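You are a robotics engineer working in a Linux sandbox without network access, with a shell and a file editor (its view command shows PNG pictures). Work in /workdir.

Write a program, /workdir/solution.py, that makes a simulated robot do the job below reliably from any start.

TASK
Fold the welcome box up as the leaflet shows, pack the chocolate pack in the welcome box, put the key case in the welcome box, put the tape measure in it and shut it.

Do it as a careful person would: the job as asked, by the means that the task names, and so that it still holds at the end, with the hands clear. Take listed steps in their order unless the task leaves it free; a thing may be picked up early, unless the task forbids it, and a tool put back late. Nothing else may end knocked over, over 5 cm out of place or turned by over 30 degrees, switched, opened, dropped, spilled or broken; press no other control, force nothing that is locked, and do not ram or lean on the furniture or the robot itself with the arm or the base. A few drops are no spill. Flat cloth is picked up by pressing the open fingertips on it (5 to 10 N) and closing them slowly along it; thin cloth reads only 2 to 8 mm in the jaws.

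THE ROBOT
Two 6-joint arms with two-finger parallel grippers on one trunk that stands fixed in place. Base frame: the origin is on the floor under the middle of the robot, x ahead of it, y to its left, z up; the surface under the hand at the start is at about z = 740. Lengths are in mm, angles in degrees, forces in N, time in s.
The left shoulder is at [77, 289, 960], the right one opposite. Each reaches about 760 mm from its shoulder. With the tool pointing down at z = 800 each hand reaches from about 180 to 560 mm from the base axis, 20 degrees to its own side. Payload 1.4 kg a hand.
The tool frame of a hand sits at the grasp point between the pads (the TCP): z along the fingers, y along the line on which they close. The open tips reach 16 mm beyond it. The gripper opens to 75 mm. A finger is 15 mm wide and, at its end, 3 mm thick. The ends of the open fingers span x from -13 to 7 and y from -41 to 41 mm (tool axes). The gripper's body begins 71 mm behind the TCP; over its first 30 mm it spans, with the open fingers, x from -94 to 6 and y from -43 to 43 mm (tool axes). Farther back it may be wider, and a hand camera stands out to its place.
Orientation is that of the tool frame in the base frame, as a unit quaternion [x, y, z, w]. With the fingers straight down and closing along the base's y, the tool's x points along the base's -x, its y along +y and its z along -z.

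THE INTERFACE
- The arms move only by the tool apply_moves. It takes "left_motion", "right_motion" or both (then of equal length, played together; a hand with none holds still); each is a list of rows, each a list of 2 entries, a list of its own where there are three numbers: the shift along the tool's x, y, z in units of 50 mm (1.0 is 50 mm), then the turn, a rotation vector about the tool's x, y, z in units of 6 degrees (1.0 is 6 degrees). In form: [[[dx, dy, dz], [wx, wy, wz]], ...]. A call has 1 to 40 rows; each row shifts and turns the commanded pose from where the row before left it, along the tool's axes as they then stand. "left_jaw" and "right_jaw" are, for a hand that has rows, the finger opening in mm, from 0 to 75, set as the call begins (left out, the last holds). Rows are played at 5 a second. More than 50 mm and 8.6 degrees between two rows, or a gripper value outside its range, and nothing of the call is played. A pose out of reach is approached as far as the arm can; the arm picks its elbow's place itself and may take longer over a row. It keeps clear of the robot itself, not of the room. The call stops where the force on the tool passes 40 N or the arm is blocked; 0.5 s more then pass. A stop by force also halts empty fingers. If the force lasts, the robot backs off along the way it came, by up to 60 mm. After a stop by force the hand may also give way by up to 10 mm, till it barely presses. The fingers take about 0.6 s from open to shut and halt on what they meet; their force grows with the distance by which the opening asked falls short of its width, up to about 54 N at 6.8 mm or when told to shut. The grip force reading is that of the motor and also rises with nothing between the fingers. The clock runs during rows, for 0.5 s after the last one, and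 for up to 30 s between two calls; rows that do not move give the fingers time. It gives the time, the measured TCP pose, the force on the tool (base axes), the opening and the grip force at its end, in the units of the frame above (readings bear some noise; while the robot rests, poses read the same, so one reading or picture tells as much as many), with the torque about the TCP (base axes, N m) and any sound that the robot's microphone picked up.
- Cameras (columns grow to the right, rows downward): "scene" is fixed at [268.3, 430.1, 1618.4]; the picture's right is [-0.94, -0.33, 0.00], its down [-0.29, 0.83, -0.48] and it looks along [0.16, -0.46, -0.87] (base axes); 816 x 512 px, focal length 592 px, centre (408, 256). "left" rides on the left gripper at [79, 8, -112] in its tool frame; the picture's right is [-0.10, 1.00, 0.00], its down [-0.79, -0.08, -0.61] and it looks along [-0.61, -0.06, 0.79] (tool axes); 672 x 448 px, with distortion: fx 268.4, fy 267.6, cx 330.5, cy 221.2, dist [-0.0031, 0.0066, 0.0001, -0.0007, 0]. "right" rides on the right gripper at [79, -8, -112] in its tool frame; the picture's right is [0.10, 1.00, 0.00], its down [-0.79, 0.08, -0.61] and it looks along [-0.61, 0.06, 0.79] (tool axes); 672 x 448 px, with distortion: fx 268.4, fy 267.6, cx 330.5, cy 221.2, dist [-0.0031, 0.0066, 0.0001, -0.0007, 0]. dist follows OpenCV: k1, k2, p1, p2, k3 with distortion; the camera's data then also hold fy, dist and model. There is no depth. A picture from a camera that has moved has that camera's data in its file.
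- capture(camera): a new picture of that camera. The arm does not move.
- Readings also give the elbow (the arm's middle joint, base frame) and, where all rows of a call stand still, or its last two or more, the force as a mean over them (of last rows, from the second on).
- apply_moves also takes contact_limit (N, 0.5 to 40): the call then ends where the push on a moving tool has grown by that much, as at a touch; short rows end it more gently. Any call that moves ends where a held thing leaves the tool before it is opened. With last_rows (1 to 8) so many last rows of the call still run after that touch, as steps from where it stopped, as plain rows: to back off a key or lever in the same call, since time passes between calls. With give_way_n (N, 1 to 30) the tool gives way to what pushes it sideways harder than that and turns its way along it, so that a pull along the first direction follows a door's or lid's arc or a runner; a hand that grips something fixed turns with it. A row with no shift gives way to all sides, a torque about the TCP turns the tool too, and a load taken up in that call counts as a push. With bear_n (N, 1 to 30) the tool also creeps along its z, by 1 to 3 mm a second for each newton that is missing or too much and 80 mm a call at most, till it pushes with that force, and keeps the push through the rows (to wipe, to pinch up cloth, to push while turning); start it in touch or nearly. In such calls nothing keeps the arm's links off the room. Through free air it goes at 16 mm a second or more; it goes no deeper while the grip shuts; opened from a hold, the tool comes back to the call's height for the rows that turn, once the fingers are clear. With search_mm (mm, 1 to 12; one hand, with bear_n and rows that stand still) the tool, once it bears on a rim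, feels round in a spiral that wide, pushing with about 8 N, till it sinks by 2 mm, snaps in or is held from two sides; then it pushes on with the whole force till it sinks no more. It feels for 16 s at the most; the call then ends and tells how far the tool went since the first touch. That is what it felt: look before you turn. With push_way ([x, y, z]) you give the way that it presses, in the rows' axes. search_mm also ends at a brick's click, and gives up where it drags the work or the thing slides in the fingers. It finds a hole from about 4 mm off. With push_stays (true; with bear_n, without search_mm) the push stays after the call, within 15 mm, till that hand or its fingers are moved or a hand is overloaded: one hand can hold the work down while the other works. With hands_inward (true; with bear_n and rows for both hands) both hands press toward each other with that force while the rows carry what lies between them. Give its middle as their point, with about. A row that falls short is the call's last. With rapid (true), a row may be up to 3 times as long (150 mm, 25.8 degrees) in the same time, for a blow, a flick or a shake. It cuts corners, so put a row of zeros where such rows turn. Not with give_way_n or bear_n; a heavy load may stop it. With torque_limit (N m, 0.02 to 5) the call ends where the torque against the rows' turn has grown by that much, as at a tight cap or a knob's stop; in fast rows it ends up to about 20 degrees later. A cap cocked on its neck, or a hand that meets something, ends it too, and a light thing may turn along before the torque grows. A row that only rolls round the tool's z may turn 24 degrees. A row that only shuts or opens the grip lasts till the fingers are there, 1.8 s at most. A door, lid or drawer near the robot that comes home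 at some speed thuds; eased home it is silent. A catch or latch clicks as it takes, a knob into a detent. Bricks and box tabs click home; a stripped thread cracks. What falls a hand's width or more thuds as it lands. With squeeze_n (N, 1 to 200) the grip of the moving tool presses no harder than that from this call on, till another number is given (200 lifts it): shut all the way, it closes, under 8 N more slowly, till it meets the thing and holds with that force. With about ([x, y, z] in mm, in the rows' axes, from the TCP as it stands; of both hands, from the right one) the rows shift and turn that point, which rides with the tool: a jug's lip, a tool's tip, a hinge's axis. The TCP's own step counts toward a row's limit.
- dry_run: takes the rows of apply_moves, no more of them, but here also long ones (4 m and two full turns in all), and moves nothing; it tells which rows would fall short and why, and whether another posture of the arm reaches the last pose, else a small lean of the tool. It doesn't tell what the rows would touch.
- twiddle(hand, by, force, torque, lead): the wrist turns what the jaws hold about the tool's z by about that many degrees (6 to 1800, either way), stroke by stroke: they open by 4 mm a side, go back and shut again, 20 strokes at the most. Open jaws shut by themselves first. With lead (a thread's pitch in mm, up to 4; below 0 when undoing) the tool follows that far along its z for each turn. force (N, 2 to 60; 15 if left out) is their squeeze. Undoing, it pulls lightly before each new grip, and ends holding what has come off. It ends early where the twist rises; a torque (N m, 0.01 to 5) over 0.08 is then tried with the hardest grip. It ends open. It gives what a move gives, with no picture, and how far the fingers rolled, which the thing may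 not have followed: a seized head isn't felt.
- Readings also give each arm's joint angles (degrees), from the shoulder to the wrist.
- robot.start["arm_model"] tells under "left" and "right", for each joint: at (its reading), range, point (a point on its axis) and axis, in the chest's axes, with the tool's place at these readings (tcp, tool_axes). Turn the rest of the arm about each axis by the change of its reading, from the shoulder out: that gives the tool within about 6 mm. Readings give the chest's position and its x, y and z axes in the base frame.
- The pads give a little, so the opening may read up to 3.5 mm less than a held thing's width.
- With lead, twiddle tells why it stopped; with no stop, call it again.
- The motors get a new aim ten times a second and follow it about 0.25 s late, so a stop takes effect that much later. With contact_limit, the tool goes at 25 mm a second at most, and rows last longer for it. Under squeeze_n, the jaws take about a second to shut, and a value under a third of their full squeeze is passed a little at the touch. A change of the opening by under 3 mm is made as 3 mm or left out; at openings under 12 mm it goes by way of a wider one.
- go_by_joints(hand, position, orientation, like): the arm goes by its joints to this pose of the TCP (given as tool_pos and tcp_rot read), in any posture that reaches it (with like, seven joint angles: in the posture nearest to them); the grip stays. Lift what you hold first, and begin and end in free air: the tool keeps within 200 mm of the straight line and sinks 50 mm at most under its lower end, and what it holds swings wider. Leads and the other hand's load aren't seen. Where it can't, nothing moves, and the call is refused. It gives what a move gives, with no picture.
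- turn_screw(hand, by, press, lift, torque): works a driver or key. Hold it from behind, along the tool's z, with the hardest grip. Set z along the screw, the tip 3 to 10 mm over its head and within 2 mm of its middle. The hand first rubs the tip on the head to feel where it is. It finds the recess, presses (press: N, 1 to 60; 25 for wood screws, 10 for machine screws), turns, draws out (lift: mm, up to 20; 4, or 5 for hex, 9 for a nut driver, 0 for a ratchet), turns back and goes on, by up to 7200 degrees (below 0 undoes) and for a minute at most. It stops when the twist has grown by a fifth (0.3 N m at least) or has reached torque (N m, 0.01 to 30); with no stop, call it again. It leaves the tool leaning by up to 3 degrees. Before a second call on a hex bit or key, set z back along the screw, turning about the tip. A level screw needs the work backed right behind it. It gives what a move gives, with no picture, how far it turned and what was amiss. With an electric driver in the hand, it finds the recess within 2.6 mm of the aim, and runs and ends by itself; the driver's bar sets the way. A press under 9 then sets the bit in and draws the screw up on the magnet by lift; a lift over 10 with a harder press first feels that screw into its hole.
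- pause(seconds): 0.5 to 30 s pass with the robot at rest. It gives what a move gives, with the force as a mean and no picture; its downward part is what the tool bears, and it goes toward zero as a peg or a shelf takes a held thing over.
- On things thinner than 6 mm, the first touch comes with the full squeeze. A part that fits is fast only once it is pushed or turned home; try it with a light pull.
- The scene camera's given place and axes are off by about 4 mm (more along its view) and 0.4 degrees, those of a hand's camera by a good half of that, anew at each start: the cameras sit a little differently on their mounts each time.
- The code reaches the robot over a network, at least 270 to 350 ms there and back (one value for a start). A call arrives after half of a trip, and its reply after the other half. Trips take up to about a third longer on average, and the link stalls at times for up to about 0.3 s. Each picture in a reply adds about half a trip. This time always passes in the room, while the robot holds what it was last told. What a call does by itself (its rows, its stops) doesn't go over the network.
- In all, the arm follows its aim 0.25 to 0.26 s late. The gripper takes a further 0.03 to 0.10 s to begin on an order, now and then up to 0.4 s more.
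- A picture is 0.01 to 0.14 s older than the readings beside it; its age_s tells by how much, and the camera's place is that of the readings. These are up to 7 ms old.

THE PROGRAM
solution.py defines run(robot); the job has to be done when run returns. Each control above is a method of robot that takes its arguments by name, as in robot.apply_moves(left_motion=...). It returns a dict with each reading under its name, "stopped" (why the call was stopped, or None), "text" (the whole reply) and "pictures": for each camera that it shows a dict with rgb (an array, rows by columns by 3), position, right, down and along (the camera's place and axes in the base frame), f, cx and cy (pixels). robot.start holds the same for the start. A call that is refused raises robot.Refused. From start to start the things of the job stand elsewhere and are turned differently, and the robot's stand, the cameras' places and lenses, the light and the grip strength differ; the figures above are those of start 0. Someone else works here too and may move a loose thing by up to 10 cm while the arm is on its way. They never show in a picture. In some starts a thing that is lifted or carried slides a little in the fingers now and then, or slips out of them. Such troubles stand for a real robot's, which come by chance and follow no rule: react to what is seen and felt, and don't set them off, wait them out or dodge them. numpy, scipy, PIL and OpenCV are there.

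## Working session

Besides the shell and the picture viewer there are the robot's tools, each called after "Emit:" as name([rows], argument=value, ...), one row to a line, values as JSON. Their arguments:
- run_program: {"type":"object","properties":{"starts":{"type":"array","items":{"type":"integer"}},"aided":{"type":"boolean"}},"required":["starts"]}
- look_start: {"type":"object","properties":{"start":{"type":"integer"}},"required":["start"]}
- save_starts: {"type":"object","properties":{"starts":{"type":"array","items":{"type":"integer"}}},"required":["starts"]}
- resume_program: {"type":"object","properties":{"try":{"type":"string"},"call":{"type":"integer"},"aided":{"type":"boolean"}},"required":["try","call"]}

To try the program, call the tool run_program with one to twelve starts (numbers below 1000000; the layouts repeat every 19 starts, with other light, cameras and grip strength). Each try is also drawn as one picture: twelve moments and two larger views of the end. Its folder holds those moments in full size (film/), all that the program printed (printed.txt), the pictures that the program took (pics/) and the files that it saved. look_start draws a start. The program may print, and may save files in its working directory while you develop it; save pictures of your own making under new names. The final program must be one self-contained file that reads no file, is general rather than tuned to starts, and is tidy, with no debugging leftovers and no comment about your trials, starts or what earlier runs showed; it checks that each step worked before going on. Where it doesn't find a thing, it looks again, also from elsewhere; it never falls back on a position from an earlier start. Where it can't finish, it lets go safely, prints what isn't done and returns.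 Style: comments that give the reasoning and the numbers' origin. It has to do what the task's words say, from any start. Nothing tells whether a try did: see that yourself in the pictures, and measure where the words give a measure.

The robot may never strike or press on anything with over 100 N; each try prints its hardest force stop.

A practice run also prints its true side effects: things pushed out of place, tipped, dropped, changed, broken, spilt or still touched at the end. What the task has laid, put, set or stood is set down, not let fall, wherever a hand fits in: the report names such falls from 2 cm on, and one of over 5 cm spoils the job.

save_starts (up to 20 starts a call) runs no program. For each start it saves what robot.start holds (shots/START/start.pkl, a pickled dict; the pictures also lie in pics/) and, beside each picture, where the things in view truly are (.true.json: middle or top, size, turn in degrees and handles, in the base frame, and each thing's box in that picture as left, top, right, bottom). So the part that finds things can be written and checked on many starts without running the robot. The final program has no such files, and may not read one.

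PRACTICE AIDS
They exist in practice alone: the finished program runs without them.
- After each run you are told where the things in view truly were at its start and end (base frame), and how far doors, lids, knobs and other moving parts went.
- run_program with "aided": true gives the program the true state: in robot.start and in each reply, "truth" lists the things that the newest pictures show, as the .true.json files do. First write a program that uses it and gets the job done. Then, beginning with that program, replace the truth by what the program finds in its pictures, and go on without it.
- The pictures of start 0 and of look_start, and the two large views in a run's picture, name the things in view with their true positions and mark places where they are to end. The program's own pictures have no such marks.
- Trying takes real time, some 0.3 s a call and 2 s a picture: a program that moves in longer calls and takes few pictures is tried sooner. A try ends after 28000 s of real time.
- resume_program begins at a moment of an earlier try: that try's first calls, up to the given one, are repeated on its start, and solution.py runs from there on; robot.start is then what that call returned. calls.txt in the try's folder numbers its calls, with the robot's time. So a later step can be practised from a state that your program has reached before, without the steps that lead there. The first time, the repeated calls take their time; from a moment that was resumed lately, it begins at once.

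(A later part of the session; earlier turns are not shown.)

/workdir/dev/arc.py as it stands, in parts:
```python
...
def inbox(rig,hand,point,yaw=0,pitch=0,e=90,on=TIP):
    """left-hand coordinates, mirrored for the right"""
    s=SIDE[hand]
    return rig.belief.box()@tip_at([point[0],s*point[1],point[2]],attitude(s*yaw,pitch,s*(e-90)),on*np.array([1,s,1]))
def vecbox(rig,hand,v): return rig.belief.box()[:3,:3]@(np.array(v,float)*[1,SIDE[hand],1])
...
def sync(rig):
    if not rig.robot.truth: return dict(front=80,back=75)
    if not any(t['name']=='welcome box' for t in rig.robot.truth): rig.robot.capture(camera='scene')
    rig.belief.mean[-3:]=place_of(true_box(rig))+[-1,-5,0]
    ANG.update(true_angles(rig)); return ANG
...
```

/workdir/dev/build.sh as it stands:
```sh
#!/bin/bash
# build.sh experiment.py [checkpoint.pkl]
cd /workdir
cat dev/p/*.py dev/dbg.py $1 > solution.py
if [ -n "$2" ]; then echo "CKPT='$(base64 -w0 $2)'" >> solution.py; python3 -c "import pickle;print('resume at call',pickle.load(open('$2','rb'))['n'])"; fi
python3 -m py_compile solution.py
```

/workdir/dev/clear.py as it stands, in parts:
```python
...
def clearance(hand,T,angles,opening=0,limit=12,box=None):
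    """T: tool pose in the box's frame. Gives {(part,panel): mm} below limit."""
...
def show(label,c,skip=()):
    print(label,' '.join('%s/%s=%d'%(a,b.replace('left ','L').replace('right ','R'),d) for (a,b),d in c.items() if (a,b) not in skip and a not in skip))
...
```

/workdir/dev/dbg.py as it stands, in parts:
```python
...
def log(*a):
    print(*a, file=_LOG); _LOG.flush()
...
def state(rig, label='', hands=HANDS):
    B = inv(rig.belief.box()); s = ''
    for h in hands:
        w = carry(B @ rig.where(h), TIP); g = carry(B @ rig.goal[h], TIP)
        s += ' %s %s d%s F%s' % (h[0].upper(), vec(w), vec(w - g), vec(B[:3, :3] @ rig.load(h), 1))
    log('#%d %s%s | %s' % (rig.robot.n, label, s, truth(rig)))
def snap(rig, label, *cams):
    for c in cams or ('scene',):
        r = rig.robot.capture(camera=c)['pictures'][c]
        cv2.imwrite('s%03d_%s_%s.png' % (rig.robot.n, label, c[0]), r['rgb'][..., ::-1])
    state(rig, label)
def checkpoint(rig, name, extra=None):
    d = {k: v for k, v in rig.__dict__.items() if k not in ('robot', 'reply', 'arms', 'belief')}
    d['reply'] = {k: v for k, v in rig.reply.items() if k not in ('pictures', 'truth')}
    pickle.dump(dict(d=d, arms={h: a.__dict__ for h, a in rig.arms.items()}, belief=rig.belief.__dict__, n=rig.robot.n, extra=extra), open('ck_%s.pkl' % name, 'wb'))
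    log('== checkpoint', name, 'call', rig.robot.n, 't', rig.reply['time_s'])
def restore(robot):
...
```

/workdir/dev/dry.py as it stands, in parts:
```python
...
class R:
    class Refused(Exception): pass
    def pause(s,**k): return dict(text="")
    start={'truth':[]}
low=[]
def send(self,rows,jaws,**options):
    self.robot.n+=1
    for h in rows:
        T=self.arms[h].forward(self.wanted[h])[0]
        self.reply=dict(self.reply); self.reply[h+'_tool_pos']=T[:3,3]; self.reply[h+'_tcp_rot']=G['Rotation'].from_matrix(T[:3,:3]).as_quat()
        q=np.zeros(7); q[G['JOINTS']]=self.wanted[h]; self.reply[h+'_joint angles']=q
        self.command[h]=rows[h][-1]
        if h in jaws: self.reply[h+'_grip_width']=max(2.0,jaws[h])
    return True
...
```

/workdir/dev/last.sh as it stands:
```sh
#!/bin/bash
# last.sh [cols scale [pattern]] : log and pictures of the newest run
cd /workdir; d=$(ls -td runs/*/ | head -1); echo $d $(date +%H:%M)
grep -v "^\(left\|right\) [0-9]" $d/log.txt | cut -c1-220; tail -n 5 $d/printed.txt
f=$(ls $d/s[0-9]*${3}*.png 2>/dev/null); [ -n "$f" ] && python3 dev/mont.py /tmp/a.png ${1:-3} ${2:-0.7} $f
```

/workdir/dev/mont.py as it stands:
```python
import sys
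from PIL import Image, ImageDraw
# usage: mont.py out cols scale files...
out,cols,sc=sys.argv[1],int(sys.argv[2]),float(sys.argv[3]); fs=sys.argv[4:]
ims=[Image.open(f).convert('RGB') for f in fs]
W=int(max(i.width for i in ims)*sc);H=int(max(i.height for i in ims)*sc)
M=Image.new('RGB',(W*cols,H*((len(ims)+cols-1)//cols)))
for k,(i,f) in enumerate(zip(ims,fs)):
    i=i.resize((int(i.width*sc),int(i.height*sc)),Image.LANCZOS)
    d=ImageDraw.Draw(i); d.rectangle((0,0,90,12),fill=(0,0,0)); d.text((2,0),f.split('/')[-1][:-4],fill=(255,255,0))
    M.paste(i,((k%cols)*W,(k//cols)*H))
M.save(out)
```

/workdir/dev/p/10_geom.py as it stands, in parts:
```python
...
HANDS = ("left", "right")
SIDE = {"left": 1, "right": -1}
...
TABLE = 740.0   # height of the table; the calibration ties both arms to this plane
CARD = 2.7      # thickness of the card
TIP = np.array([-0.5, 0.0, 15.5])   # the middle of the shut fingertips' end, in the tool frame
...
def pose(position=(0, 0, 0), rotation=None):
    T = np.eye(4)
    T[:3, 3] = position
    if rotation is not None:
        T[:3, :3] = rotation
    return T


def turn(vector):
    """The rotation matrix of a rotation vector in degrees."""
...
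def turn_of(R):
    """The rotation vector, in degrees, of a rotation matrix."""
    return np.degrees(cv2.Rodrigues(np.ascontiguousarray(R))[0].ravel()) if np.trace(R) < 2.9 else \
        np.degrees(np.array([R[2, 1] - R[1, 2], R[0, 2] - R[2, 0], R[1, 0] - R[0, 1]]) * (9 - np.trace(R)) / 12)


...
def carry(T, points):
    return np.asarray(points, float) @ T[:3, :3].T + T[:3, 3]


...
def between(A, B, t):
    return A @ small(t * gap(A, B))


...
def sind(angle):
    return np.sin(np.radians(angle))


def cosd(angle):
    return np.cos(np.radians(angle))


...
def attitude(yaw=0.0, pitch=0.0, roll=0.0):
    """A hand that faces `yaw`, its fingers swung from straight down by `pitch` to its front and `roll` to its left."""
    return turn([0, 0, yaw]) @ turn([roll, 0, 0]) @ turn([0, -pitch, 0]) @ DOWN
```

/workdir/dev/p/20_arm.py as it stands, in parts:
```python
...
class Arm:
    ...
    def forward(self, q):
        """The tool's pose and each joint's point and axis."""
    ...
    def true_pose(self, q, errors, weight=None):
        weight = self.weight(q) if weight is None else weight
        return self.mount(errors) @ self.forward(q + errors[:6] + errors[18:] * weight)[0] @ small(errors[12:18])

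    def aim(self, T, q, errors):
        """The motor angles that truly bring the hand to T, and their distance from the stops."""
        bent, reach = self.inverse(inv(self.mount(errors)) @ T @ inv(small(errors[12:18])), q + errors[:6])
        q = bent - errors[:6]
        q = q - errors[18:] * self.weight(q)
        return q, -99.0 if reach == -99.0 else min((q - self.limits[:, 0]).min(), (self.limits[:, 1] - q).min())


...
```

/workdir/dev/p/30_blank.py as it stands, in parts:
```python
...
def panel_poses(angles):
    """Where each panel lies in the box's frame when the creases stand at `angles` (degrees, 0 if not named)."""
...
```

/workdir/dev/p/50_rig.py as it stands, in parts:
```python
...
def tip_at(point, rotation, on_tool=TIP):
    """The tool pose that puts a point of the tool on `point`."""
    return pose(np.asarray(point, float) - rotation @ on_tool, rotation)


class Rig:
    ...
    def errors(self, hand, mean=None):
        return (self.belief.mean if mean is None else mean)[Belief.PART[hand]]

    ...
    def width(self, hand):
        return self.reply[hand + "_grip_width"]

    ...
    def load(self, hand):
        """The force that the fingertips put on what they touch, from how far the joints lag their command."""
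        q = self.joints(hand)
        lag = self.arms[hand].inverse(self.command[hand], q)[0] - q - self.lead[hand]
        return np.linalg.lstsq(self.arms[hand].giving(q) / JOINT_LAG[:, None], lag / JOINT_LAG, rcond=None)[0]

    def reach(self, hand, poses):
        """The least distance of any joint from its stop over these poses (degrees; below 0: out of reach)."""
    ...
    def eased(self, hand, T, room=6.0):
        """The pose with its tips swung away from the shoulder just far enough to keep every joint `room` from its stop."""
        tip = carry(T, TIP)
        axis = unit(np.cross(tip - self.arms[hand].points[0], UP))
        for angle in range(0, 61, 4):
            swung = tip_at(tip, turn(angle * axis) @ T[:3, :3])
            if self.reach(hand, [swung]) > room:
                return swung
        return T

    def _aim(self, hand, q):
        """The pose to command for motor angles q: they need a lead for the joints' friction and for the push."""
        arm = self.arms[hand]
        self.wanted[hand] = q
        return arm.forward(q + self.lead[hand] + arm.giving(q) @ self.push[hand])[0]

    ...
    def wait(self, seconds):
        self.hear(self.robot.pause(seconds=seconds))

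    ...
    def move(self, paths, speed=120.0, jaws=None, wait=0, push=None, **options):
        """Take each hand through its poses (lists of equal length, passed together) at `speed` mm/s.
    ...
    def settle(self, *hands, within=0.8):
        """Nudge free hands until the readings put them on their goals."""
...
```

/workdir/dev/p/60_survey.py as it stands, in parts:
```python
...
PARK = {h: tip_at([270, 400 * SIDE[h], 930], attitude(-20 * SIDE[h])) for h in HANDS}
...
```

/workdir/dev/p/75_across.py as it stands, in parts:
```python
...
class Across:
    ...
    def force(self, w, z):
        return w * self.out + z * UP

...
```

View /tmp/a.png

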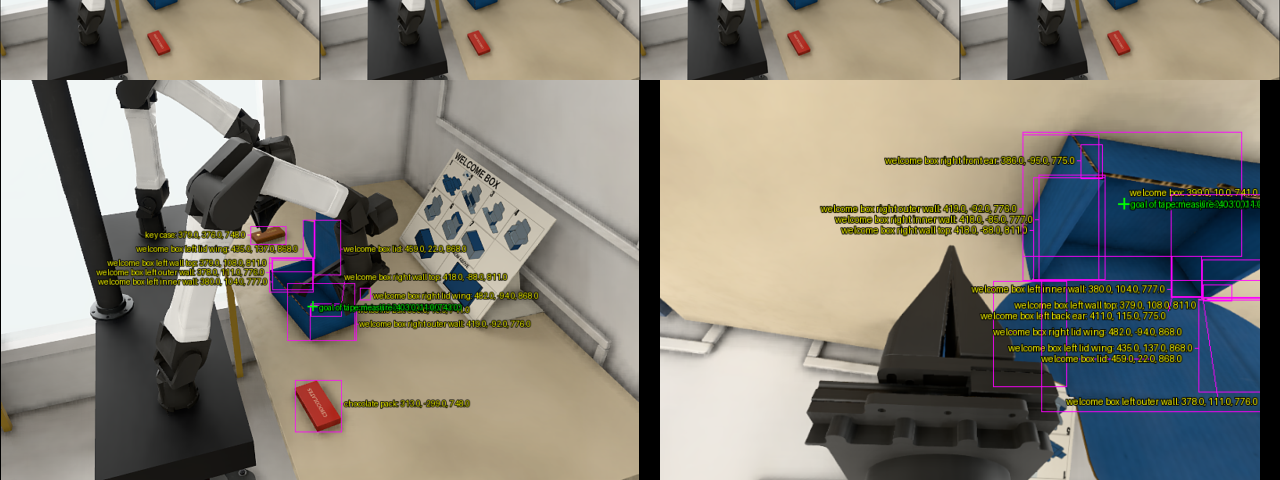

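```bash
cd /workdir && cat > /tmp/c1.py <<'E'
import sys; sys.path.insert(0,'/workdir/dev')
from clear import *
import json
print(json.load(open('/workdir/shots/2/pics/000_scene.true.json')) if 0 else '')
A={'front':89,'back':89}
for s in ('left ','right '): A.update({s+'front ear':90,s+'back ear':90,s+'outer':90,s+'top':90,s+'inner':90})
for byaw in (0,25,-25):
  box=pose([400,0,TABLE],turn([0,0,byaw]))
  for yaw in (-90,90):
    for p in (-15,0,10,20,30,40,50):
        T=tip_at([0,0,8],attitude(yaw,p))
        c=clearance('left',T,A,58,box=box,limit=15)
        show('box %d yaw %d pitch %d'%(byaw,yaw,p),{k:v for k,v in c.items() if k[1] not in('floor','table') and not (k[0]=='finger' and v>3)})
E
python3 /tmp/c1.py; python3 - <<'E'
import json,numpy as np
for s in range(19):
    d={}
    for c in ('scene','left','right'):
        t=json.load(open(f'/workdir/shots/{s}/pics/000_{c}.true.json'))
        t=t if isinstance(t,list) else t.get('things',t)
        for o in t:
            if o['name'] in('chocolate pack','key case','tape measure'): d[o['name']]=o
    out=''
    for n,o in sorted(d.items()):
        x,y=o['centre'][:2]; sd=np.sign(y); r=np.hypot(x-60,y-300*sd); az=np.degrees(np.arctan2(y-300*sd,x-60))
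        out+=' | %s r%d rel%d %s'%(n[:3],r,(o['yaw']-az+90)%180-90,[round(v) for v in o['size']])
    print(s,out)
E
```

```text
box 0 yaw -90 pitch -15 joints/[ 49.  80.  29.  83. 100. -40.]=5 plate/front=5 plate/back=5 plate/lid=5 plate/Rfront ear=0 plate/Rback ear=0 plate/Router=0 plate/Rtop=0 plate/Rinner=0 plate/Rwing=5 j5/lid=13 j5/Rwing=0 j4/tuck=13
box 0 yaw -90 pitch 0 plate/lid=5 plate/Rwing=5 j5/lid=0 j5/tuck=0 j5/Rwing=0
box 0 yaw -90 pitch 10 plate/lid=5 j5/lid=0 j5/tuck=0 j5/Rwing=3
box 0 yaw -90 pitch 20 plate/front=13 plate/back=13 plate/lid=5 j5/lid=0 j5/tuck=0
box 0 yaw -90 pitch 30 plate/front=7 plate/back=7 plate/lid=5 j5/lid=0 j5/tuck=0
box 0 yaw -90 pitch 40 plate/front=5 plate/back=5 plate/lid=5 plate/Lwing=14 j5/lid=0 j5/tuck=0 j5/Lwing=13
box 0 yaw -90 pitch 50 plate/front=5 plate/back=5 plate/lid=5 plate/Lfront ear=12 plate/Lback ear=12 plate/Louter=11 plate/Ltop=6 plate/Linner=7 plate/Lwing=5 j5/lid=0 j5/tuck=0 j5/Lwing=1
box 0 yaw 90 pitch -15 joints/[ 32.  43. 102.  27.  77. 123.]=-4 plate/front=5 plate/back=5 plate/lid=5 plate/Lfront ear=0 plate/Lback ear=0 plate/Louter=0 plate/Ltop=0 plate/Linner=0 plate/Lwing=5 j5/lid=0 j5/tuck=0 j5/Lwing=5
box 0 yaw 90 pitch 0 joints/[ 37.  47.  89.  44.  90. 127.]=-9 plate/lid=5 plate/Lwing=5 j5/lid=0 j5/tuck=0
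box 0 yaw 90 pitch 10 joints/[ 40.  52.  78.  56.  98. 131.]=-12 plate/lid=5 j5/lid=0 j5/tuck=0 j5/Rwing=13 j4/tuck=12
box 0 yaw 90 pitch 20 joints/[ 43.  60.  64.  70. 104. 135.]=-17 plate/front=13 plate/back=13 plate/lid=5 j5/lid=0 j5/tuck=0 j5/Rwing=0 j4/tuck=5
box 0 yaw 90 pitch 30 joints/[ 46.  72.  43.  88. 110. 140.]=-22 plate/front=7 plate/back=7 plate/lid=5 j5/lid=0 j5/tuck=1 j5/Rwing=0 j4/tuck=0
box 0 yaw 90 pitch 40 joints/[ 48.  79.  32. 101. 115. 146.]=-99 plate/front=5 plate/back=5 plate/lid=5 plate/Rwing=14 j5/lid=8 j5/Rwing=0 j4/tuck=9
box 0 yaw 90 pitch 50 joints/[ 50.  88.  20. 115. 119. 152.]=-99 plate/front=5 plate/back=5 plate/lid=5 plate/Rfront ear=12 plate/Rback ear=12 plate/Router=11 plate/Rtop=6 plate/Rinner=7 plate/Rwing=5 j5/Rback ear=11 j5/Router=3 j5/Rtop=3 j5/Rinner=8 j5/Rwing=14
box 25 yaw -90 pitch -15 joints/[ 45.  88.  11.  94.  95. -19.]=-99 plate/front=5 plate/back=5 plate/lid=5 plate/Rfront ear=0 plate/Rback ear=0 plate/Router=0 plate/Rtop=0 plate/Rinner=0 plate/Rwing=5 j5/Rwing=5
box 25 yaw -90 pitch 0 plate/lid=5 plate/Rwing=5 j5/lid=9 j5/tuck=10 j5/Rwing=5
box 25 yaw -90 pitch 10 plate/lid=5 j5/lid=6 j5/tuck=0 j5/Rwing=10
box 25 yaw -90 pitch 20 plate/front=13 plate/back=13 plate/lid=5 j5/tuck=0
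box 25 yaw -90 pitch 30 plate/front=7 plate/back=7 plate/lid=5 j5/tuck=0
box 25 yaw -90 pitch 40 plate/front=5 plate/back=5 plate/lid=5 plate/Lwing=14 j5/tuck=0
box 25 yaw -90 pitch 50 plate/front=5 plate/back=5 plate/lid=5 plate/Lfront ear=12 plate/Lback ear=12 plate/Louter=11 plate/Ltop=6 plate/Linner=7 plate/Lwing=5 j5/lid=13 j5/tuck=0
box 25 yaw 90 pitch -15 joints/[ 36.  38. 112.  17.  83. 152.]=-33 plate/front=5 plate/back=5 plate/lid=5 plate/Lfront ear=0 plate/Lback ear=0 plate/Louter=0 plate/Ltop=0 plate/Linner=0 plate/Lwing=5 j5/lid=0 j5/tuck=0
box 25 yaw 90 pitch 0 joints/[ 39.  45.  93.  42.  90. 154.]=-36 plate/lid=5 plate/Lwing=5 j5/lid=0 j5/tuck=0
box 25 yaw 90 pitch 10 joints/[ 41.  52.  78.  59.  94. 156.]=-38 plate/lid=5 j5/lid=0 j5/tuck=0 j4/tuck=14
box 25 yaw 90 pitch 20 joints/[ 42.  63.  58.  78.  98. 159.]=-40 plate/front=13 plate/back=13 plate/lid=5 j5/lid=0 j5/tuck=5 j5/Rwing=0 j4/tuck=9
box 25 yaw 90 pitch 30 joints/[ 44.  86.  14. 108. 100. 161.]=-99 plate/front=7 plate/back=7 plate/lid=5 j5/lid=12 j5/Rwing=0 j4/tuck=10
box 25 yaw 90 pitch 40 joints/[ 45.  88.  14. 115. 103. 164.]=-99 plate/front=5 plate/back=5 plate/lid=5 plate/Rwing=14
box 25 yaw 90 pitch 50 joints/[ 46.  82.  33. 113. 105. 167.]=-99 plate/front=5 plate/back=5 plate/lid=5 plate/Rfront ear=12 plate/Rback ear=12 plate/Router=11 plate/Rtop=6 plate/Rinner=7 plate/Rwing=5 j5/Rfront ear=7 j5/Router=5 j5/Rtop=0 j5/Rinner=1
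box -25 yaw -90 pitch -15 plate/front=5 plate/back=5 plate/lid=5 plate/Rfront ear=0 plate/Rback ear=0 plate/Router=0 plate/Rtop=0 plate/Rinner=0 plate/Rwing=5 j5/lid=0 j5/tuck=3 j5/Rwing=0 j4/tuck=8
box -25 yaw -90 pitch 0 plate/lid=5 plate/Rwing=5 j5/lid=0 j5/tuck=0 j5/Rwing=0
box -25 yaw -90 pitch 10 plate/lid=5 j5/lid=0 j5/tuck=0
box -25 yaw -90 pitch 20 plate/front=13 plate/back=13 plate/lid=5 j5/lid=0 j5/tuck=0
box -25 yaw -90 pitch 30 plate/front=7 plate/back=7 plate/lid=5 j5/lid=0 j5/tuck=0
box -25 yaw -90 pitch 40 plate/front=5 plate/back=5 plate/lid=5 plate/Lwing=14 j5/lid=0 j5/tuck=0 j5/Lwing=0
box -25 yaw -90 pitch 50 plate/front=5 plate/back=5 plate/lid=5 plate/Lfront ear=12 plate/Lback ear=12 plate/Louter=11 plate/Ltop=6 plate/Linner=7 plate/Lwing=5 j5/lid=0 j5/tuck=2 j5/Lwing=0
box -25 yaw 90 pitch -15 plate/front=5 plate/back=5 plate/lid=5 plate/Lfront ear=0 plate/Lback ear=0 plate/Louter=0 plate/Ltop=0 plate/Linner=0 plate/Lwing=5 j5/lid=0 j5/tuck=0 j5/Lwing=0
box -25 yaw 90 pitch 0 plate/lid=5 plate/Lwing=5 j5/lid=0 j5/tuck=0
box -25 yaw 90 pitch 10 plate/lid=5 j5/lid=0 j5/tuck=0
box -25 yaw 90 pitch 20 plate/front=13 plate/back=13 plate/lid=5 j5/lid=0 j5/tuck=0 j4/tuck=15
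box -25 yaw 90 pitch 30 joints/[ 48.  61.  63.  68. 117. 116.]=2 plate/front=7 plate/back=7 plate/lid=5 j5/lid=0 j5/tuck=0 j5/Rwing=0 j4/tuck=5
box -25 yaw 90 pitch 40 joints/[ 51.  69.  51.  80. 125. 122.]=-4 plate/front=5 plate/back=5 plate/lid=5 plate/Rwing=14 j5/lid=0 j5/tuck=6 j5/Rwing=0 j4/tuck=0
box -25 yaw 90 pitch 50 joints/[ 54.  84.  26. 100. 132. 131.]=-12 plate/front=5 plate/back=5 plate/lid=5 plate/Rfront ear=12 plate/Rback ear=12 plate/Router=11 plate/Rtop=6 plate/Rinner=7 plate/Rwing=5 j5/lid=15 j5/Rwing=0 j4/lid=12
0  | cho r340 rel-15 [110, 50, 16] | key r282 rel52 [95, 48, 16] | tap r549 rel-72 [52, 52, 16]
1  | cho r435 rel1 [110, 50, 16] | key r514 rel42 [95, 48, 16] | tap r591 rel44 [52, 52, 16]
2  | cho r253 rel-83 [110, 50, 16] | key r327 rel0 [95, 48, 16] | tap r515 rel22 [52, 52, 16]
3  | cho r524 rel-3 [110, 50, 16] | key r339 rel26 [95, 48, 16] | tap r424 rel58 [52, 52, 16]
4  | cho r263 rel-11 [110, 50, 16] | key r536 rel-33 [95, 48, 16] | tap r528 rel34 [52, 52, 16]
5  | cho r454 rel-74 [110, 50, 16] | key r355 rel31 [95, 48, 16] | tap r512 rel8 [52, 52, 16]
6  | cho r369 rel75 [110, 50, 16] | key r376 rel-62 [95, 48, 16] | tap r264 rel7 [52, 52, 16]
7  | cho r301 rel-55 [110, 50, 16] | key r362 rel69 [95, 48, 16] | tap r421 rel24 [52, 52, 16]
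8  | cho r299 rel-66 [110, 50, 16] | key r218 rel-55 [95, 48, 16] | tap r216 rel73 [52, 52, 16]
9  | cho r428 rel-66 [110, 50, 16] | key r254 rel-50 [95, 48, 16] | tap r470 rel-22 [52, 52, 16]
10  | cho r273 rel14 [110, 50, 16] | key r383 rel-13 [95, 48, 16] | tap r382 rel-56 [52, 52, 16]
11  | cho r305 rel50 [110, 50, 16] | key r600 rel88 [95, 48, 16] | tap r450 rel45 [52, 52, 16]
12  | cho r442 rel37 [110, 50, 16] | key r369 rel-17 [95, 48, 16] | tap r525 rel-13 [52, 52, 16]
13  | cho r358 rel-2 [110, 50, 16] | key r294 rel-44 [95, 48, 16] | tap r443 rel-86 [52, 52, 16]
14  | cho r381 rel-62 [110, 50, 16] | key r314 rel-47 [95, 48, 16] | tap r484 rel86 [52, 52, 16]
15  | cho r348 rel-20 [110, 50, 16] | key r410 rel-31 [95, 48, 16] | tap r496 rel-62 [52, 52, 16]
16  | cho r410 rel21 [110, 50, 16] | key r626 rel47 [95, 48, 16] | tap r377 rel-40 [52, 52, 16]
17  | cho r440 rel15 [110, 50, 16] | key r243 rel-58 [95, 48, 16] | tap r405 rel84 [52, 52, 16]
18  | cho r275 rel18 [110, 50, 16] | key r253 rel-22 [95, 48, 16] | tap r462 rel-46 [52, 52, 16]
```

```bash
cd /workdir && cat > /tmp/c1.py <<'E'
import sys; sys.path.insert(0,'/workdir/dev')
from clear import *
A={'front':89,'back':89}
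for s in ('left ','right '): A.update({s+'front ear':90,s+'back ear':90,s+'outer':90,s+'top':90,s+'inner':90})
for bx in (370,400,430):
 for lid in (-20,-30,-40):
  box=pose([bx,0,TABLE]); A['lid']=lid
  for p in (5,20,35):
        c={}
        for z in (8,40,90):
            T=tip_at([0,0,z],attitude(-90,p))
            for k,v in clearance('left',T,A,58,box=box,limit=20).items(): c[k]=min(v,c.get(k,99))
        show('x %d lid %d pitch %d'%(bx,lid,p),{k:v for k,v in c.items() if k[0] in('j5','j4','joints','camera','stalk') and k[1]!='table'})
E
python3 /tmp/c1.py
```

```text
x 370 lid -20 pitch 5 j5/lid=10 j5/tuck=10 j5/Rwing=12
x 370 lid -20 pitch 20 j5/lid=18 j5/tuck=13
x 370 lid -20 pitch 35 j5/tuck=12
x 370 lid -30 pitch 5 
x 370 lid -30 pitch 20 
x 370 lid -30 pitch 35 
x 370 lid -40 pitch 5 
x 370 lid -40 pitch 20 
x 370 lid -40 pitch 35 
x 400 lid -20 pitch 5 j5/lid=8 j5/tuck=8 j5/Rwing=10
x 400 lid -20 pitch 20 j5/lid=16 j5/tuck=10
x 400 lid -20 pitch 35 j5/lid=17 j5/tuck=9
x 400 lid -30 pitch 5 
x 400 lid -30 pitch 20 
x 400 lid -30 pitch 35 
x 400 lid -40 pitch 5 
x 400 lid -40 pitch 20 
x 400 lid -40 pitch 35 
x 430 lid -20 pitch 5 j5/lid=6 j5/tuck=5 j5/Rwing=10
x 430 lid -20 pitch 20 j5/lid=13 j5/tuck=8
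x 430 lid -20 pitch 35 j5/lid=14 j5/tuck=6
x 430 lid -30 pitch 5 
x 430 lid -30 pitch 20 
x 430 lid -30 pitch 35 
x 430 lid -40 pitch 5 
x 430 lid -40 pitch 20 
x 430 lid -40 pitch 35 
```

```bash
cd /workdir && cat > /tmp/e.py <<'E'
def item(rig,name):
    for c in (None,'scene'):
        if c: rig.robot.capture(camera=c)
        for t in rig.robot.truth:
            if t['name']==name: return t
    log('unseen',name); return {'key case':dict(centre=[379,376,748],yaw=-167),'tape measure':dict(centre=[575,325,748],yaw=-155),'chocolate pack':dict(centre=[313,-299,748],yaw=97)}[name]
def lidpoint(lid,s,v,off):
    P=panel_poses({'back':90,'lid':lid})['lid']
    return carry(P,[127.8+s,v,CARD/2+off]),P[:3,2]
def run(robot):
    rig=restore(robot); sync(rig); A='left'; H='right'
    def hold(z,v=58): return inbox(rig,H,(-5,v,z),0,25,82)
    def on(l): return inbox(rig,A,lidpoint(l,100,50,6)[0],0,40,78)
    rig.move({H:[hold(110),hold(15)],A:[inbox(rig,A,(-10,120,180),0,40,78),inbox(rig,A,(20,50,175),0,40,78)]},120,jaws={H:0,A:0}); rig.move({H:hold(5)},40); rig.move({},push={H:[0,0,-15]}); state(rig,'hold')
    L=(0,-12,-25,-38,-50)
    rig.move({A:[on(l) for l in L]},100,push={A:[vecbox(rig,A,-lidpoint(l,0,0,0)[1]*2*(l<0)) for l in L]}); state(rig,'back')
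    rig.wait(8); state(rig,'held')
    rig.move({A:[on(l) for l in (-30,-10,10)]},120,push={A:[np.zeros(3)]*3}); state(rig,'rel')
    rig.move({},push={H:np.zeros(3)})
    rig.move({H:[hold(20),hold(120),PARK[H]],A:[on(10),inbox(rig,A,(-10,150,180),0,30,78),PARK[A]]},160); snap(rig,'open','scene'); sync(rig)
    for k,(name,h,w,sq) in enumerate((('chocolate pack','right',50,6),('key case','left',48,12),('tape measure','left',52,12))):
        t=item(rig,name); c=np.array([*t['centre'][:2],TABLE])+[-1,-3,0]; best=None
        for p in (10,20,30,40):
            for y in np.arange(-4,5)*(90 if w==52 else 180)+t['yaw']:
                if abs(y)>180: continue
                G=lambda z,y=y,p=p:tip_at(c+[0,0,z+5.7*sind(p)],attitude(y,p))
                r=min(rig.reach(h,[between(rig.goal[h],G(60),x) for x in (.25,.5,.75,1)]+[G(3)]),20)-p/10
                if best is None or r>best[0]: best=(r,G,p,y)
        r,G,p,y=best; log(name,r,p,y)
        rig.move({h:[G(60),G(25)]},160,jaws={h:75}); rig.settle(h); rig.move({h:G(3)},60)
        rig.move({h:G(3)},jaws={h:0},wait=12,squeeze_n=sq); log(rig.width(h),rig.reply[h+'_grip_force'])
        f0=rig.force(h)
        P=lambda z,v=0:inbox(rig,h,(0,v,z+5.7*sind(p)),-90,p)
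        z=CARD+16*k+3
        rig.move({h:[G(30),rig.eased(h,G(120))]},100,holding=True); state(rig,'up %.1f'%rig.width(h),[h])
        rig.move({h:[P(115,150),P(105),P(z+15)]},140,holding=True); rig.settle(h); state(rig,'over',[h])
        rig.move({h:P(z-2)},30); state(rig,'down',[h])
        rig.move({},jaws={h:w+8},wait=3,); rig.move({h:[P(105),P(115,150)]},120,squeeze_n=200); log(item(rig,name))
        rig.move({h:PARK[h]},160)
    snap(rig,'packed','scene')
    checkpoint(rig,'packed')
E
cat dev/arc.py /tmp/e.py > dev/e21.py; dev/build.sh dev/e21.py runs/044_start2/ck_sides.pkl && sed -i 's/    def pause(s,\*\*k): return dict(text="")/    def pause(s,**k): return dict(text="")\n    def capture(s,**k): return dict(text="")/; s/def send(self,rows,jaws,\*\*options)/def send(self,rows,jaws,holding=False,**options)/' dev/dry.py && python3 dev/dry.py
```

```text
resume at call 279
GIVEUP the right hand cannot reach [ 333. -270.  875.] (joints [  4.   4. 123.  56.  97. 119.]) [(990, "rig.move({h:[P(115,150),P(105),P(z+15)]},140,holding=True); rig.settle(h); state(rig,'over")]
dry ok; tight joints: {}
```

```bash
cd /workdir && python3 - <<'E'
s=open('dev/p/50_rig.py').read()
s=s.replace('''    def _aim(self, hand, q):''','''    def posture(self, hand, T):
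        """Motor angles for a pose, found from the rest posture turned toward it, and their distance from the stops."""
        arm = self.arms[hand]
        was, now = arm.tool[:3, 3] - arm.points[0], T[:3, 3] - arm.points[0]
        q = arm.zero + [np.degrees(np.arctan2(np.cross(was, now) @ arm.axes[0], was[:2] @ now[:2])), 20, -10, -30, 0, 0]
        seed, _, axes = arm.forward(q)
        roll = turn_of(T[:3, :3] @ seed[:3, :3].T) @ axes[5]
        return arm.aim(T, q + [0, 0, 0, 0, 0, roll], self.errors(hand))

    def way(self, hand, T, start=None):
        """Poses up to T with the tips on a straight line and the wrist's joints turning evenly, clear of their stops."""
        start = self.goal[hand] if start is None else start
        first, last = self.posture(hand, start)[0], self.posture(hand, T)[0]
        poses = []
        for t in np.linspace(0, 1, 7)[1:-1]:
            even = self.arms[hand].true_pose(first + t * (last - first), self.errors(hand))
            straight = tip_at((1 - t) * carry(start, TIP) + t * carry(T, TIP), even[:3, :3])
            poses.append(self.eased(hand, straight, 3))
        return poses + [T]

    def _aim(self, hand, q):''')
s=s.replace("            if self.reach(hand, [swung]) > room:","            if self.posture(hand, swung)[1] > room:")
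open('dev/p/50_rig.py','w').write(s)
s=open('/tmp/e.py').read()
s=s.replace("r=min(rig.reach(h,[between(rig.goal[h],G(60),x) for x in (.25,.5,.75,1)]+[G(3)]),20)-p/10","r=min(rig.posture(h,G(60))[1],rig.posture(h,G(3))[1],20)-p/10")
s=s.replace("rig.move({h:[G(60),G(25)]},160","rig.move({h:rig.way(h,G(60))+[G(25)]},160").replace("[P(115,150),P(105),P(z+15)]","rig.way(h,P(115,150))+[P(105),P(z+15)]").replace("rig.move({h:PARK[h]},160)\n","rig.move({h:rig.way(h,PARK[h])},160)\n")
open('/tmp/e.py','w').write(s)
E
cat dev/arc.py /tmp/e.py > dev/e21.py; dev/build.sh dev/e21.py runs/044_start2/ck_sides.pkl && python3 dev/dry.py; cat /tmp/log.txt
```

```text
resume at call 279
dry ok; tight joints: {}
unseen chocolate pack
chocolate pack 19.0 10 -83
2.0 44.0
unseen chocolate pack
{'centre': [313, -299, 748], 'yaw': 97}
unseen key case
key case 19.0 10 13
2.0 0.0
unseen key case
{'centre': [379, 376, 748], 'yaw': -167}
unseen tape measure
tape measure 18.0 20 -65
2.0 0.0
unseen tape measure
{'centre': [575, 325, 748], 'yaw': -155}
```

Emit:
resume_program(try="044_start2", call=279, aided=true)

```text
start 2: the program ran to its end; ended at 646 s after 54 calls; force stops 0; side effects: none; picture: runs/045_start2/film.png
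truly, at the start (base frame, mm): welcome box middle [370.0, 42.0, 741.0], turned -98.0 degrees; chocolate pack middle [313.0, -299.0, 748.0], turned 97.0 degrees; welcome box inside top [373.0, 42.0, 743.0], turned -98.0 degrees; key case middle [379.0, 376.0, 748.0], turned -167.0 degrees; tape measure middle [575.0, 325.0, 748.0], turned -155.0 degrees; welcome box left wall top middle [394.0, 216.0, 741.0], turned to 0.0 degrees (shut 90.0, open 0.0); welcome box left inner wall middle [399.0, 253.0, 741.0], turned to 0.0 degrees (shut 90.0, open 0.0); welcome box left outer wall middle [389.0, 179.0, 741.0], turned to -0.0 degrees (shut 90.0, open 0.0); welcome box left front ear middle [296.0, 180.0, 741.0], turned to -0.0 degrees (shut 90.0, open 0.0); welcome box left back ear middle [478.0, 155.0, 741.0], turned to 0.0 degrees (shut 90.0, open 0.0); welcome box right front ear middle [261.0, -70.0, 741.0], turned to -0.0 degrees (shut 90.0, open 0.0); welcome box right outer wall middle [350.0, -95.0, 741.0], turned to -0.0 degrees (shut 90.0, open 0.0); welcome box right wall top middle [345.0, -132.0, 741.0], turned to 0.0 degrees (shut 90.0, open 0.0); welcome box right inner wall middle [340.0, -169.0, 741.0], turned to 0.0 degrees (shut 90.0, open 0.0); welcome box front wall middle [277.0, 55.0, 741.0], turned to 0.0 degrees (shut 90.0, open 0.0); welcome box left lid wing middle [570.0, 133.0, 741.0], turned to 0.0 degrees (shut 90.0, open 0.0)
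truly, at the end (base frame, mm): welcome box middle [400.0, 10.0, 741.0], turned -79.0 degrees; chocolate pack middle [317.0, -369.0, 748.0], turned 97.0 degrees; welcome box inside top [404.0, 11.0, 743.0], turned -79.0 degrees; key case middle [397.0, 7.0, 751.0], turned 101.0 degrees; tape measure middle [396.0, 9.0, 767.0], turned -169.0 degrees; welcome box left lid wing middle [455.0, 141.0, 864.0], turned to 1.0 degrees (shut 90.0, open 0.0); welcome box left wall top middle [380.0, 108.0, 811.0], turned to 90.0 degrees (shut 90.0, open 0.0); welcome box left outer wall middle [379.0, 112.0, 776.0], turned to 89.6 degrees (shut 90.0, open 0.0); welcome box left front ear middle [348.0, 102.0, 775.0], turned to 89.5 degrees (shut 90.0, open 0.0); welcome box left inner wall middle [381.0, 105.0, 777.0], turned to 89.4 degrees (shut 90.0, open 0.0); welcome box left back ear middle [413.0, 115.0, 775.0], turned to 89.5 degrees (shut 90.0, open 0.0); welcome box right front ear middle [387.0, -94.0, 775.0], turned to 89.5 degrees (shut 90.0, open 0.0); welcome box right wall top middle [420.0, -88.0, 811.0], turned to 83.0 degrees (shut 90.0, open 0.0); welcome box right outer wall middle [420.0, -91.0, 776.0], turned to 89.6 degrees (shut 90.0, open 0.0); welcome box right inner wall middle [419.0, -84.0, 777.0], turned to 96.3 degrees (shut 90.0, open 0.0); welcome box right lid wing middle [502.0, -89.0, 864.0], turned to 0.4 degrees (shut 90.0, open 0.0)
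truly, parts that move: welcome box left wall top turns from 90 (shut) to 0 (open) degrees: 0 at the start, 0 to 99.3 on the way, 90 at the end; welcome box left inner wall turns from 90 (shut) to 0 (open) degrees: 0 at the start, -1.7 to 99.9 on the way, 89.4 at the end; welcome box left outer wall turns from 90 (shut) to 0 (open) degrees: -0 at the start, -0 to 90.3 on the way, 89.6 at the end; welcome box left front ear turns from 90 (shut) to 0 (open) degrees: -0 at the start, -0 to 90 on the way, 89.5 at the end; welcome box left back ear turns from 90 (shut) to 0 (open) degrees: 0 at the start, 0 to 90 on the way, 89.5 at the end; welcome box right front ear turns from 90 (shut) to 0 (open) degrees: -0 at the start, -0 to 89.6 on the way, 89.5 at the end; welcome box right outer wall turns from 90 (shut) to 0 (open) degrees: -0 at the start, -0 to 89.7 on the way, 89.6 at the end; welcome box right wall top turns from 90 (shut) to 0 (open) degrees: 0 at the start, 0 to 83.5 on the way, 83 at the end
```

```bash
cd /workdir && dev/last.sh 2 0.8
```

```text
runs/045_start2/ 23:06
#282 hold L (21,49,175) d(1,-1,0) F(-0.0,-0.0,0.6) R (-12,-61,1) d(-7,-3,-4) F(-0.0,-0.2,-14.0) | F=89 B=89 lid=-1 tuck=-1 Lt=90 Lw=1 Rfe=90 Ro=90 Rt=83 Ri=96 box 399,10,741 y11 t0
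#283 back L (130,48,138) d(-2,-2,-0) F(1.9,0.1,-1.6) R (-12,-61,1) d(-7,-3,-4) F(-0.2,-0.3,-13.8) | F=89 B=84 lid=-38 tuck=-1 Lbe=90 Lt=90 Lw=1 Rfe=90 Ro=90 Rt=83 Ri=96 box 399,10,741 y11 t0
#284 held L (130,48,138) d(-2,-2,-0) F(1.6,0.2,-1.2) R (-12,-61,1) d(-7,-3,-4) F(-0.2,-0.3,-14.0) | F=89 B=84 lid=-38 tuck=-1 Lbe=90 Lt=90 Lw=1 Rfe=90 Ro=90 Rt=83 Ri=96 box 399,10,741 y11 t0
#285 rel L (35,50,168) d(-1,0,1) F(0.4,-0.0,-0.5) R (-12,-61,1) d(-7,-3,-4) F(-0.2,-0.3,-14.0) | F=89 B=89 lid=-20 tuck=-1 Lt=90 Li=89 Lw=1 Rfe=90 Ro=90 Rt=83 Ri=96 box 399,10,741 y11 t0
#288 open L (-52,411,191) d(-2,-1,1) F(-0.2,0.4,-2.1) R (-205,-375,191) d(-2,-2,1) F(0.9,0.6,2.5) | Lfe=90 Lbe=90 Lo=90 Lt=90 Li=89 Lw=1 Rfe=90 Ro=90 Rt=83 Ri=96 box 399,10,741 y11 t0
chocolate pack 19.0 10 -83.0
0.0 0.1
#294 up 0.0 R (-141,-286,123) d(2,-1,2) F(0.2,0.3,-2.1) | F=89 lid=-20 Lfe=90 Lo=90 Lt=90 Lw=1 Rfe=90 Ro=90 Rt=83 Ri=96 box 399,10,741 y11 t0
#298 over R (0,0,21) d(0,0,-1) F(0.3,0.2,-0.1) | F=89 B=89 Lfe=90 Lbe=90 Lo=90 Lt=90 Li=89 Rfe=90 Ro=90 Rt=83 Ri=96 box 399,10,741 y11 t0
#299 down R (-2,-2,3) d(-2,-2,-1) F(-0.1,-0.0,0.4) | F=89 B=89 Lfe=90 Lbe=90 Lo=90 Lt=90 Li=89 Rfe=90 Ro=90 Rt=83 Ri=96 box 399,10,741 y11 t0
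{'name': 'chocolate pack', 'centre': [317.0, -369.0, 748.0], 'size': [110.0, 50.0, 16.0], 'yaw': 97.0, 'tilt': 0, 'foot_top_z': [740.0, 756.0]}
key case 19.0 10 13.0
47.6 15.9
#309 up 47.6 L (49,367,121) d(-1,2,-0) F(0.2,-0.5,0.3) | B=89 lid=-20 tuck=-1 Lfe=90 Lbe=90 Lo=90 Lt=90 Li=89 Lw=1 Rfe=90 Rt=83 box 400,10,741 y11 t0
#313 over L (0,0,37) d(0,0,-1) F(-0.1,0.1,0.4) | F=89 B=89 lid=-20 Lfe=90 Lbe=90 Lo=90 Lt=90 Li=89 Ro=90 Rt=83 Ri=96 box 400,10,741 y11 t0
#314 down L (-1,1,17) d(-1,1,-4) F(0.0,0.0,1.3) | F=89 B=89 Lfe=90 Lbe=90 Lo=90 Lt=90 Li=89 Rfe=90 Ro=90 Rt=83 Ri=96 box 400,10,741 y11 t0
{'name': 'key case', 'centre': [397.0, 7.0, 751.0], 'size': [95.0, 48.0, 16.0], 'yaw': 101.0, 'tilt': 0, 'foot_top_z': [743.0, 759.0]}
tape measure 18.0 20 -65.0
51.5 12.6
#324 up 51.5 L (230,278,112) d(-3,0,-10) F(-0.3,0.2,2.6) | B=89 lid=-20 tuck=-1 Lfe=90 Lbe=90 Lo=90 Lt=90 Li=89 Lw=1 Rfe=90 Rt=83 box 400,10,741 y11 t0
#328 over L (0,0,54) d(0,0,-1) F(0.0,0.1,0.6) | F=89 B=89 lid=-20 Lfe=90 Lbe=90 Lo=90 Lt=90 Li=89 Ro=90 Rt=83 Ri=96 box 400,10,741 y11 t0
#329 down L (-2,2,35) d(-2,2,-2) F(0.1,-0.1,0.5) | F=89 B=89 lid=-20 Lfe=90 Lbe=90 Lo=90 Lt=90 Li=89 Ro=90 Rt=83 Ri=96 box 400,10,741 y11 t0
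{'name': 'tape measure', 'centre': [396.0, 9.0, 767.0], 'size': [52.0, 52.0, 16.0], 'yaw': -169.0, 'tilt': 0, 'foot_top_z': [759.0, 775.0]}
#333 packed L (-50,413,190) d(0,1,-0) F(0.6,-0.5,2.9) R (-203,-374,193) d(0,-1,3) F(0.2,0.0,-1.7) | F=89 Lfe=90 Lbe=90 Lo=90 Lt=90 Li=89 Lw=1 Rfe=90 Ro=90 Rt=83 Ri=96 box 400,10,741 y11 t0
== checkpoint packed call 333 t 645.0
```

```bash
cd /workdir && cat > /tmp/lid.py <<'E'
def lidframe(l): return pose([59.3,0,69.85],turn([0,-l,0]))
def onlid(rig,hand,l,point,yaw,pitch,e=90):
    s=SIDE[hand]
    return rig.belief.box()@lidframe(l)@tip_at([point[0],s*point[1],point[2]],attitude(s*yaw,pitch,s*(e-90)))
def tuckpoint(l,t,r,off=4):
    P=lidframe(l)@pose([0,0,113.7],turn([0,-t,0]))
    return carry(P,[off,0,r]),-P[:3,0]
E
cat > /tmp/e.py <<'E'
def run(robot):
    rig=restore(robot); sync(rig); l=-20
    def both(f): return {h:f(h) for h in HANDS}
    def wing(h,th,r=20,p=55,s=45): return onlid(rig,h,l,(-r*sind(th),92.5+r*cosd(th),s),-90+max(th,10),p)
    rig.move(both(lambda h:rig.way(h,wing(h,0,95,s=70))),160,jaws=both(lambda h:40)); state(rig,'pre')
    rig.move(both(lambda h:[wing(h,0)]),80); state(rig,'round')
    rig.move({},jaws=both(lambda h:0),wait=4); state(rig,'pinch %.1f %.1f'%(rig.width('left'),rig.width('right')))
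    for T in ((10,25,40,55),(70,85,98)):
        rig.move(both(lambda h:[wing(h,t) for t in T]),120); state(rig,'th%d'%T[-1])
    rig.wait(6); snap(rig,'w98','scene')
    rig.move(both(lambda h:[wing(h,t) for t in (85,70,55)]),150)
    rig.move({},jaws=both(lambda h:24),wait=2)
    rig.move(both(lambda h:[wing(h,55,80,s=70)]),120); state(rig,'rel')
    def clamp(h,v,x,ll=l,p=70): return onlid(rig,h,ll,(x,v,58),-80,p)
    rig.move(both(lambda h:[clamp(h,165,-25),clamp(h,140,-13)]),150,jaws=both(lambda h:40)); state(rig,'side')
    for v in (100,80,60):
        rig.move(both(lambda h:[clamp(h,v,-13)]),60); state(rig,'v%d'%v)
    for w in (32,26):
        rig.move(both(lambda h:[clamp(h,60,7-w/2)]),60,jaws=both(lambda h:w),wait=2); state(rig,'w%d %.1f %.1f'%(w,rig.width('left'),rig.reply['left_grip_force']))
    rig.move(both(lambda h:[clamp(h,60,-6,x) for x in (-8,4,16)]),100); snap(rig,'clamped','scene')
    rig.wait(8); state(rig,'held')
    checkpoint(rig,'clamp')
    A,H='right','left'; l=16
    rig.move({A:clamp(A,60,-13,l)},jaws={A:40},wait=2)
    rig.move({A:[clamp(A,110,-13,l),clamp(A,165,-20,l)]},80); state(rig,'out')
    def tk(t,r=45,off=4,p=25):
        P=tuckpoint(l,t,r,off)[0]; return rig.eased(A,inbox(rig,A,(P[0],35,P[2]),0,p))
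    rig.move({A:rig.way(A,rig.eased(A,inbox(rig,A,(65,150,250),0,30)))+[tk(0,75,35),tk(0,45,20)]},160,jaws={A:0}); state(rig,'behind')
    for T in ((0,15,30,45),(60,75,90),(105,)):
        rig.move({A:[tk(t) for t in T]},100,push={A:[vecbox(rig,A,tuckpoint(l,t,0)[1]*4*(t>0)) for t in T]}); state(rig,'t%d'%T[-1])
    rig.wait(8); snap(rig,'tuck','scene')
    rig.move({A:[tk(t) for t in (80,55,30)]},100,push={A:[np.zeros(3)]*3}); state(rig,'rel')
    rig.move({H:clamp(H,60,-13,l)},jaws={H:40},wait=2)
    rig.move({H:[clamp(H,110,-13,l),clamp(H,165,-20,l)]},80); snap(rig,'out','scene')
    checkpoint(rig,'tuck')
E
cat dev/arc.py /tmp/lid.py /tmp/e.py > dev/e22.py; dev/build.sh dev/e22.py runs/045_start2/ck_packed.pkl && python3 dev/dry.py
```

```text
resume at call 333
GIVEUP the right hand cannot reach [ 498. -195.  890.] (joints [  2.  57.  47.  88.  40. -82.]) [(986, 'rig.move(both(lambda h:rig.way(h,wing(h,0,95,s=70))),160,jaws=both(lambda h:40)); state(ri')]
dry ok; tight joints: {}
```

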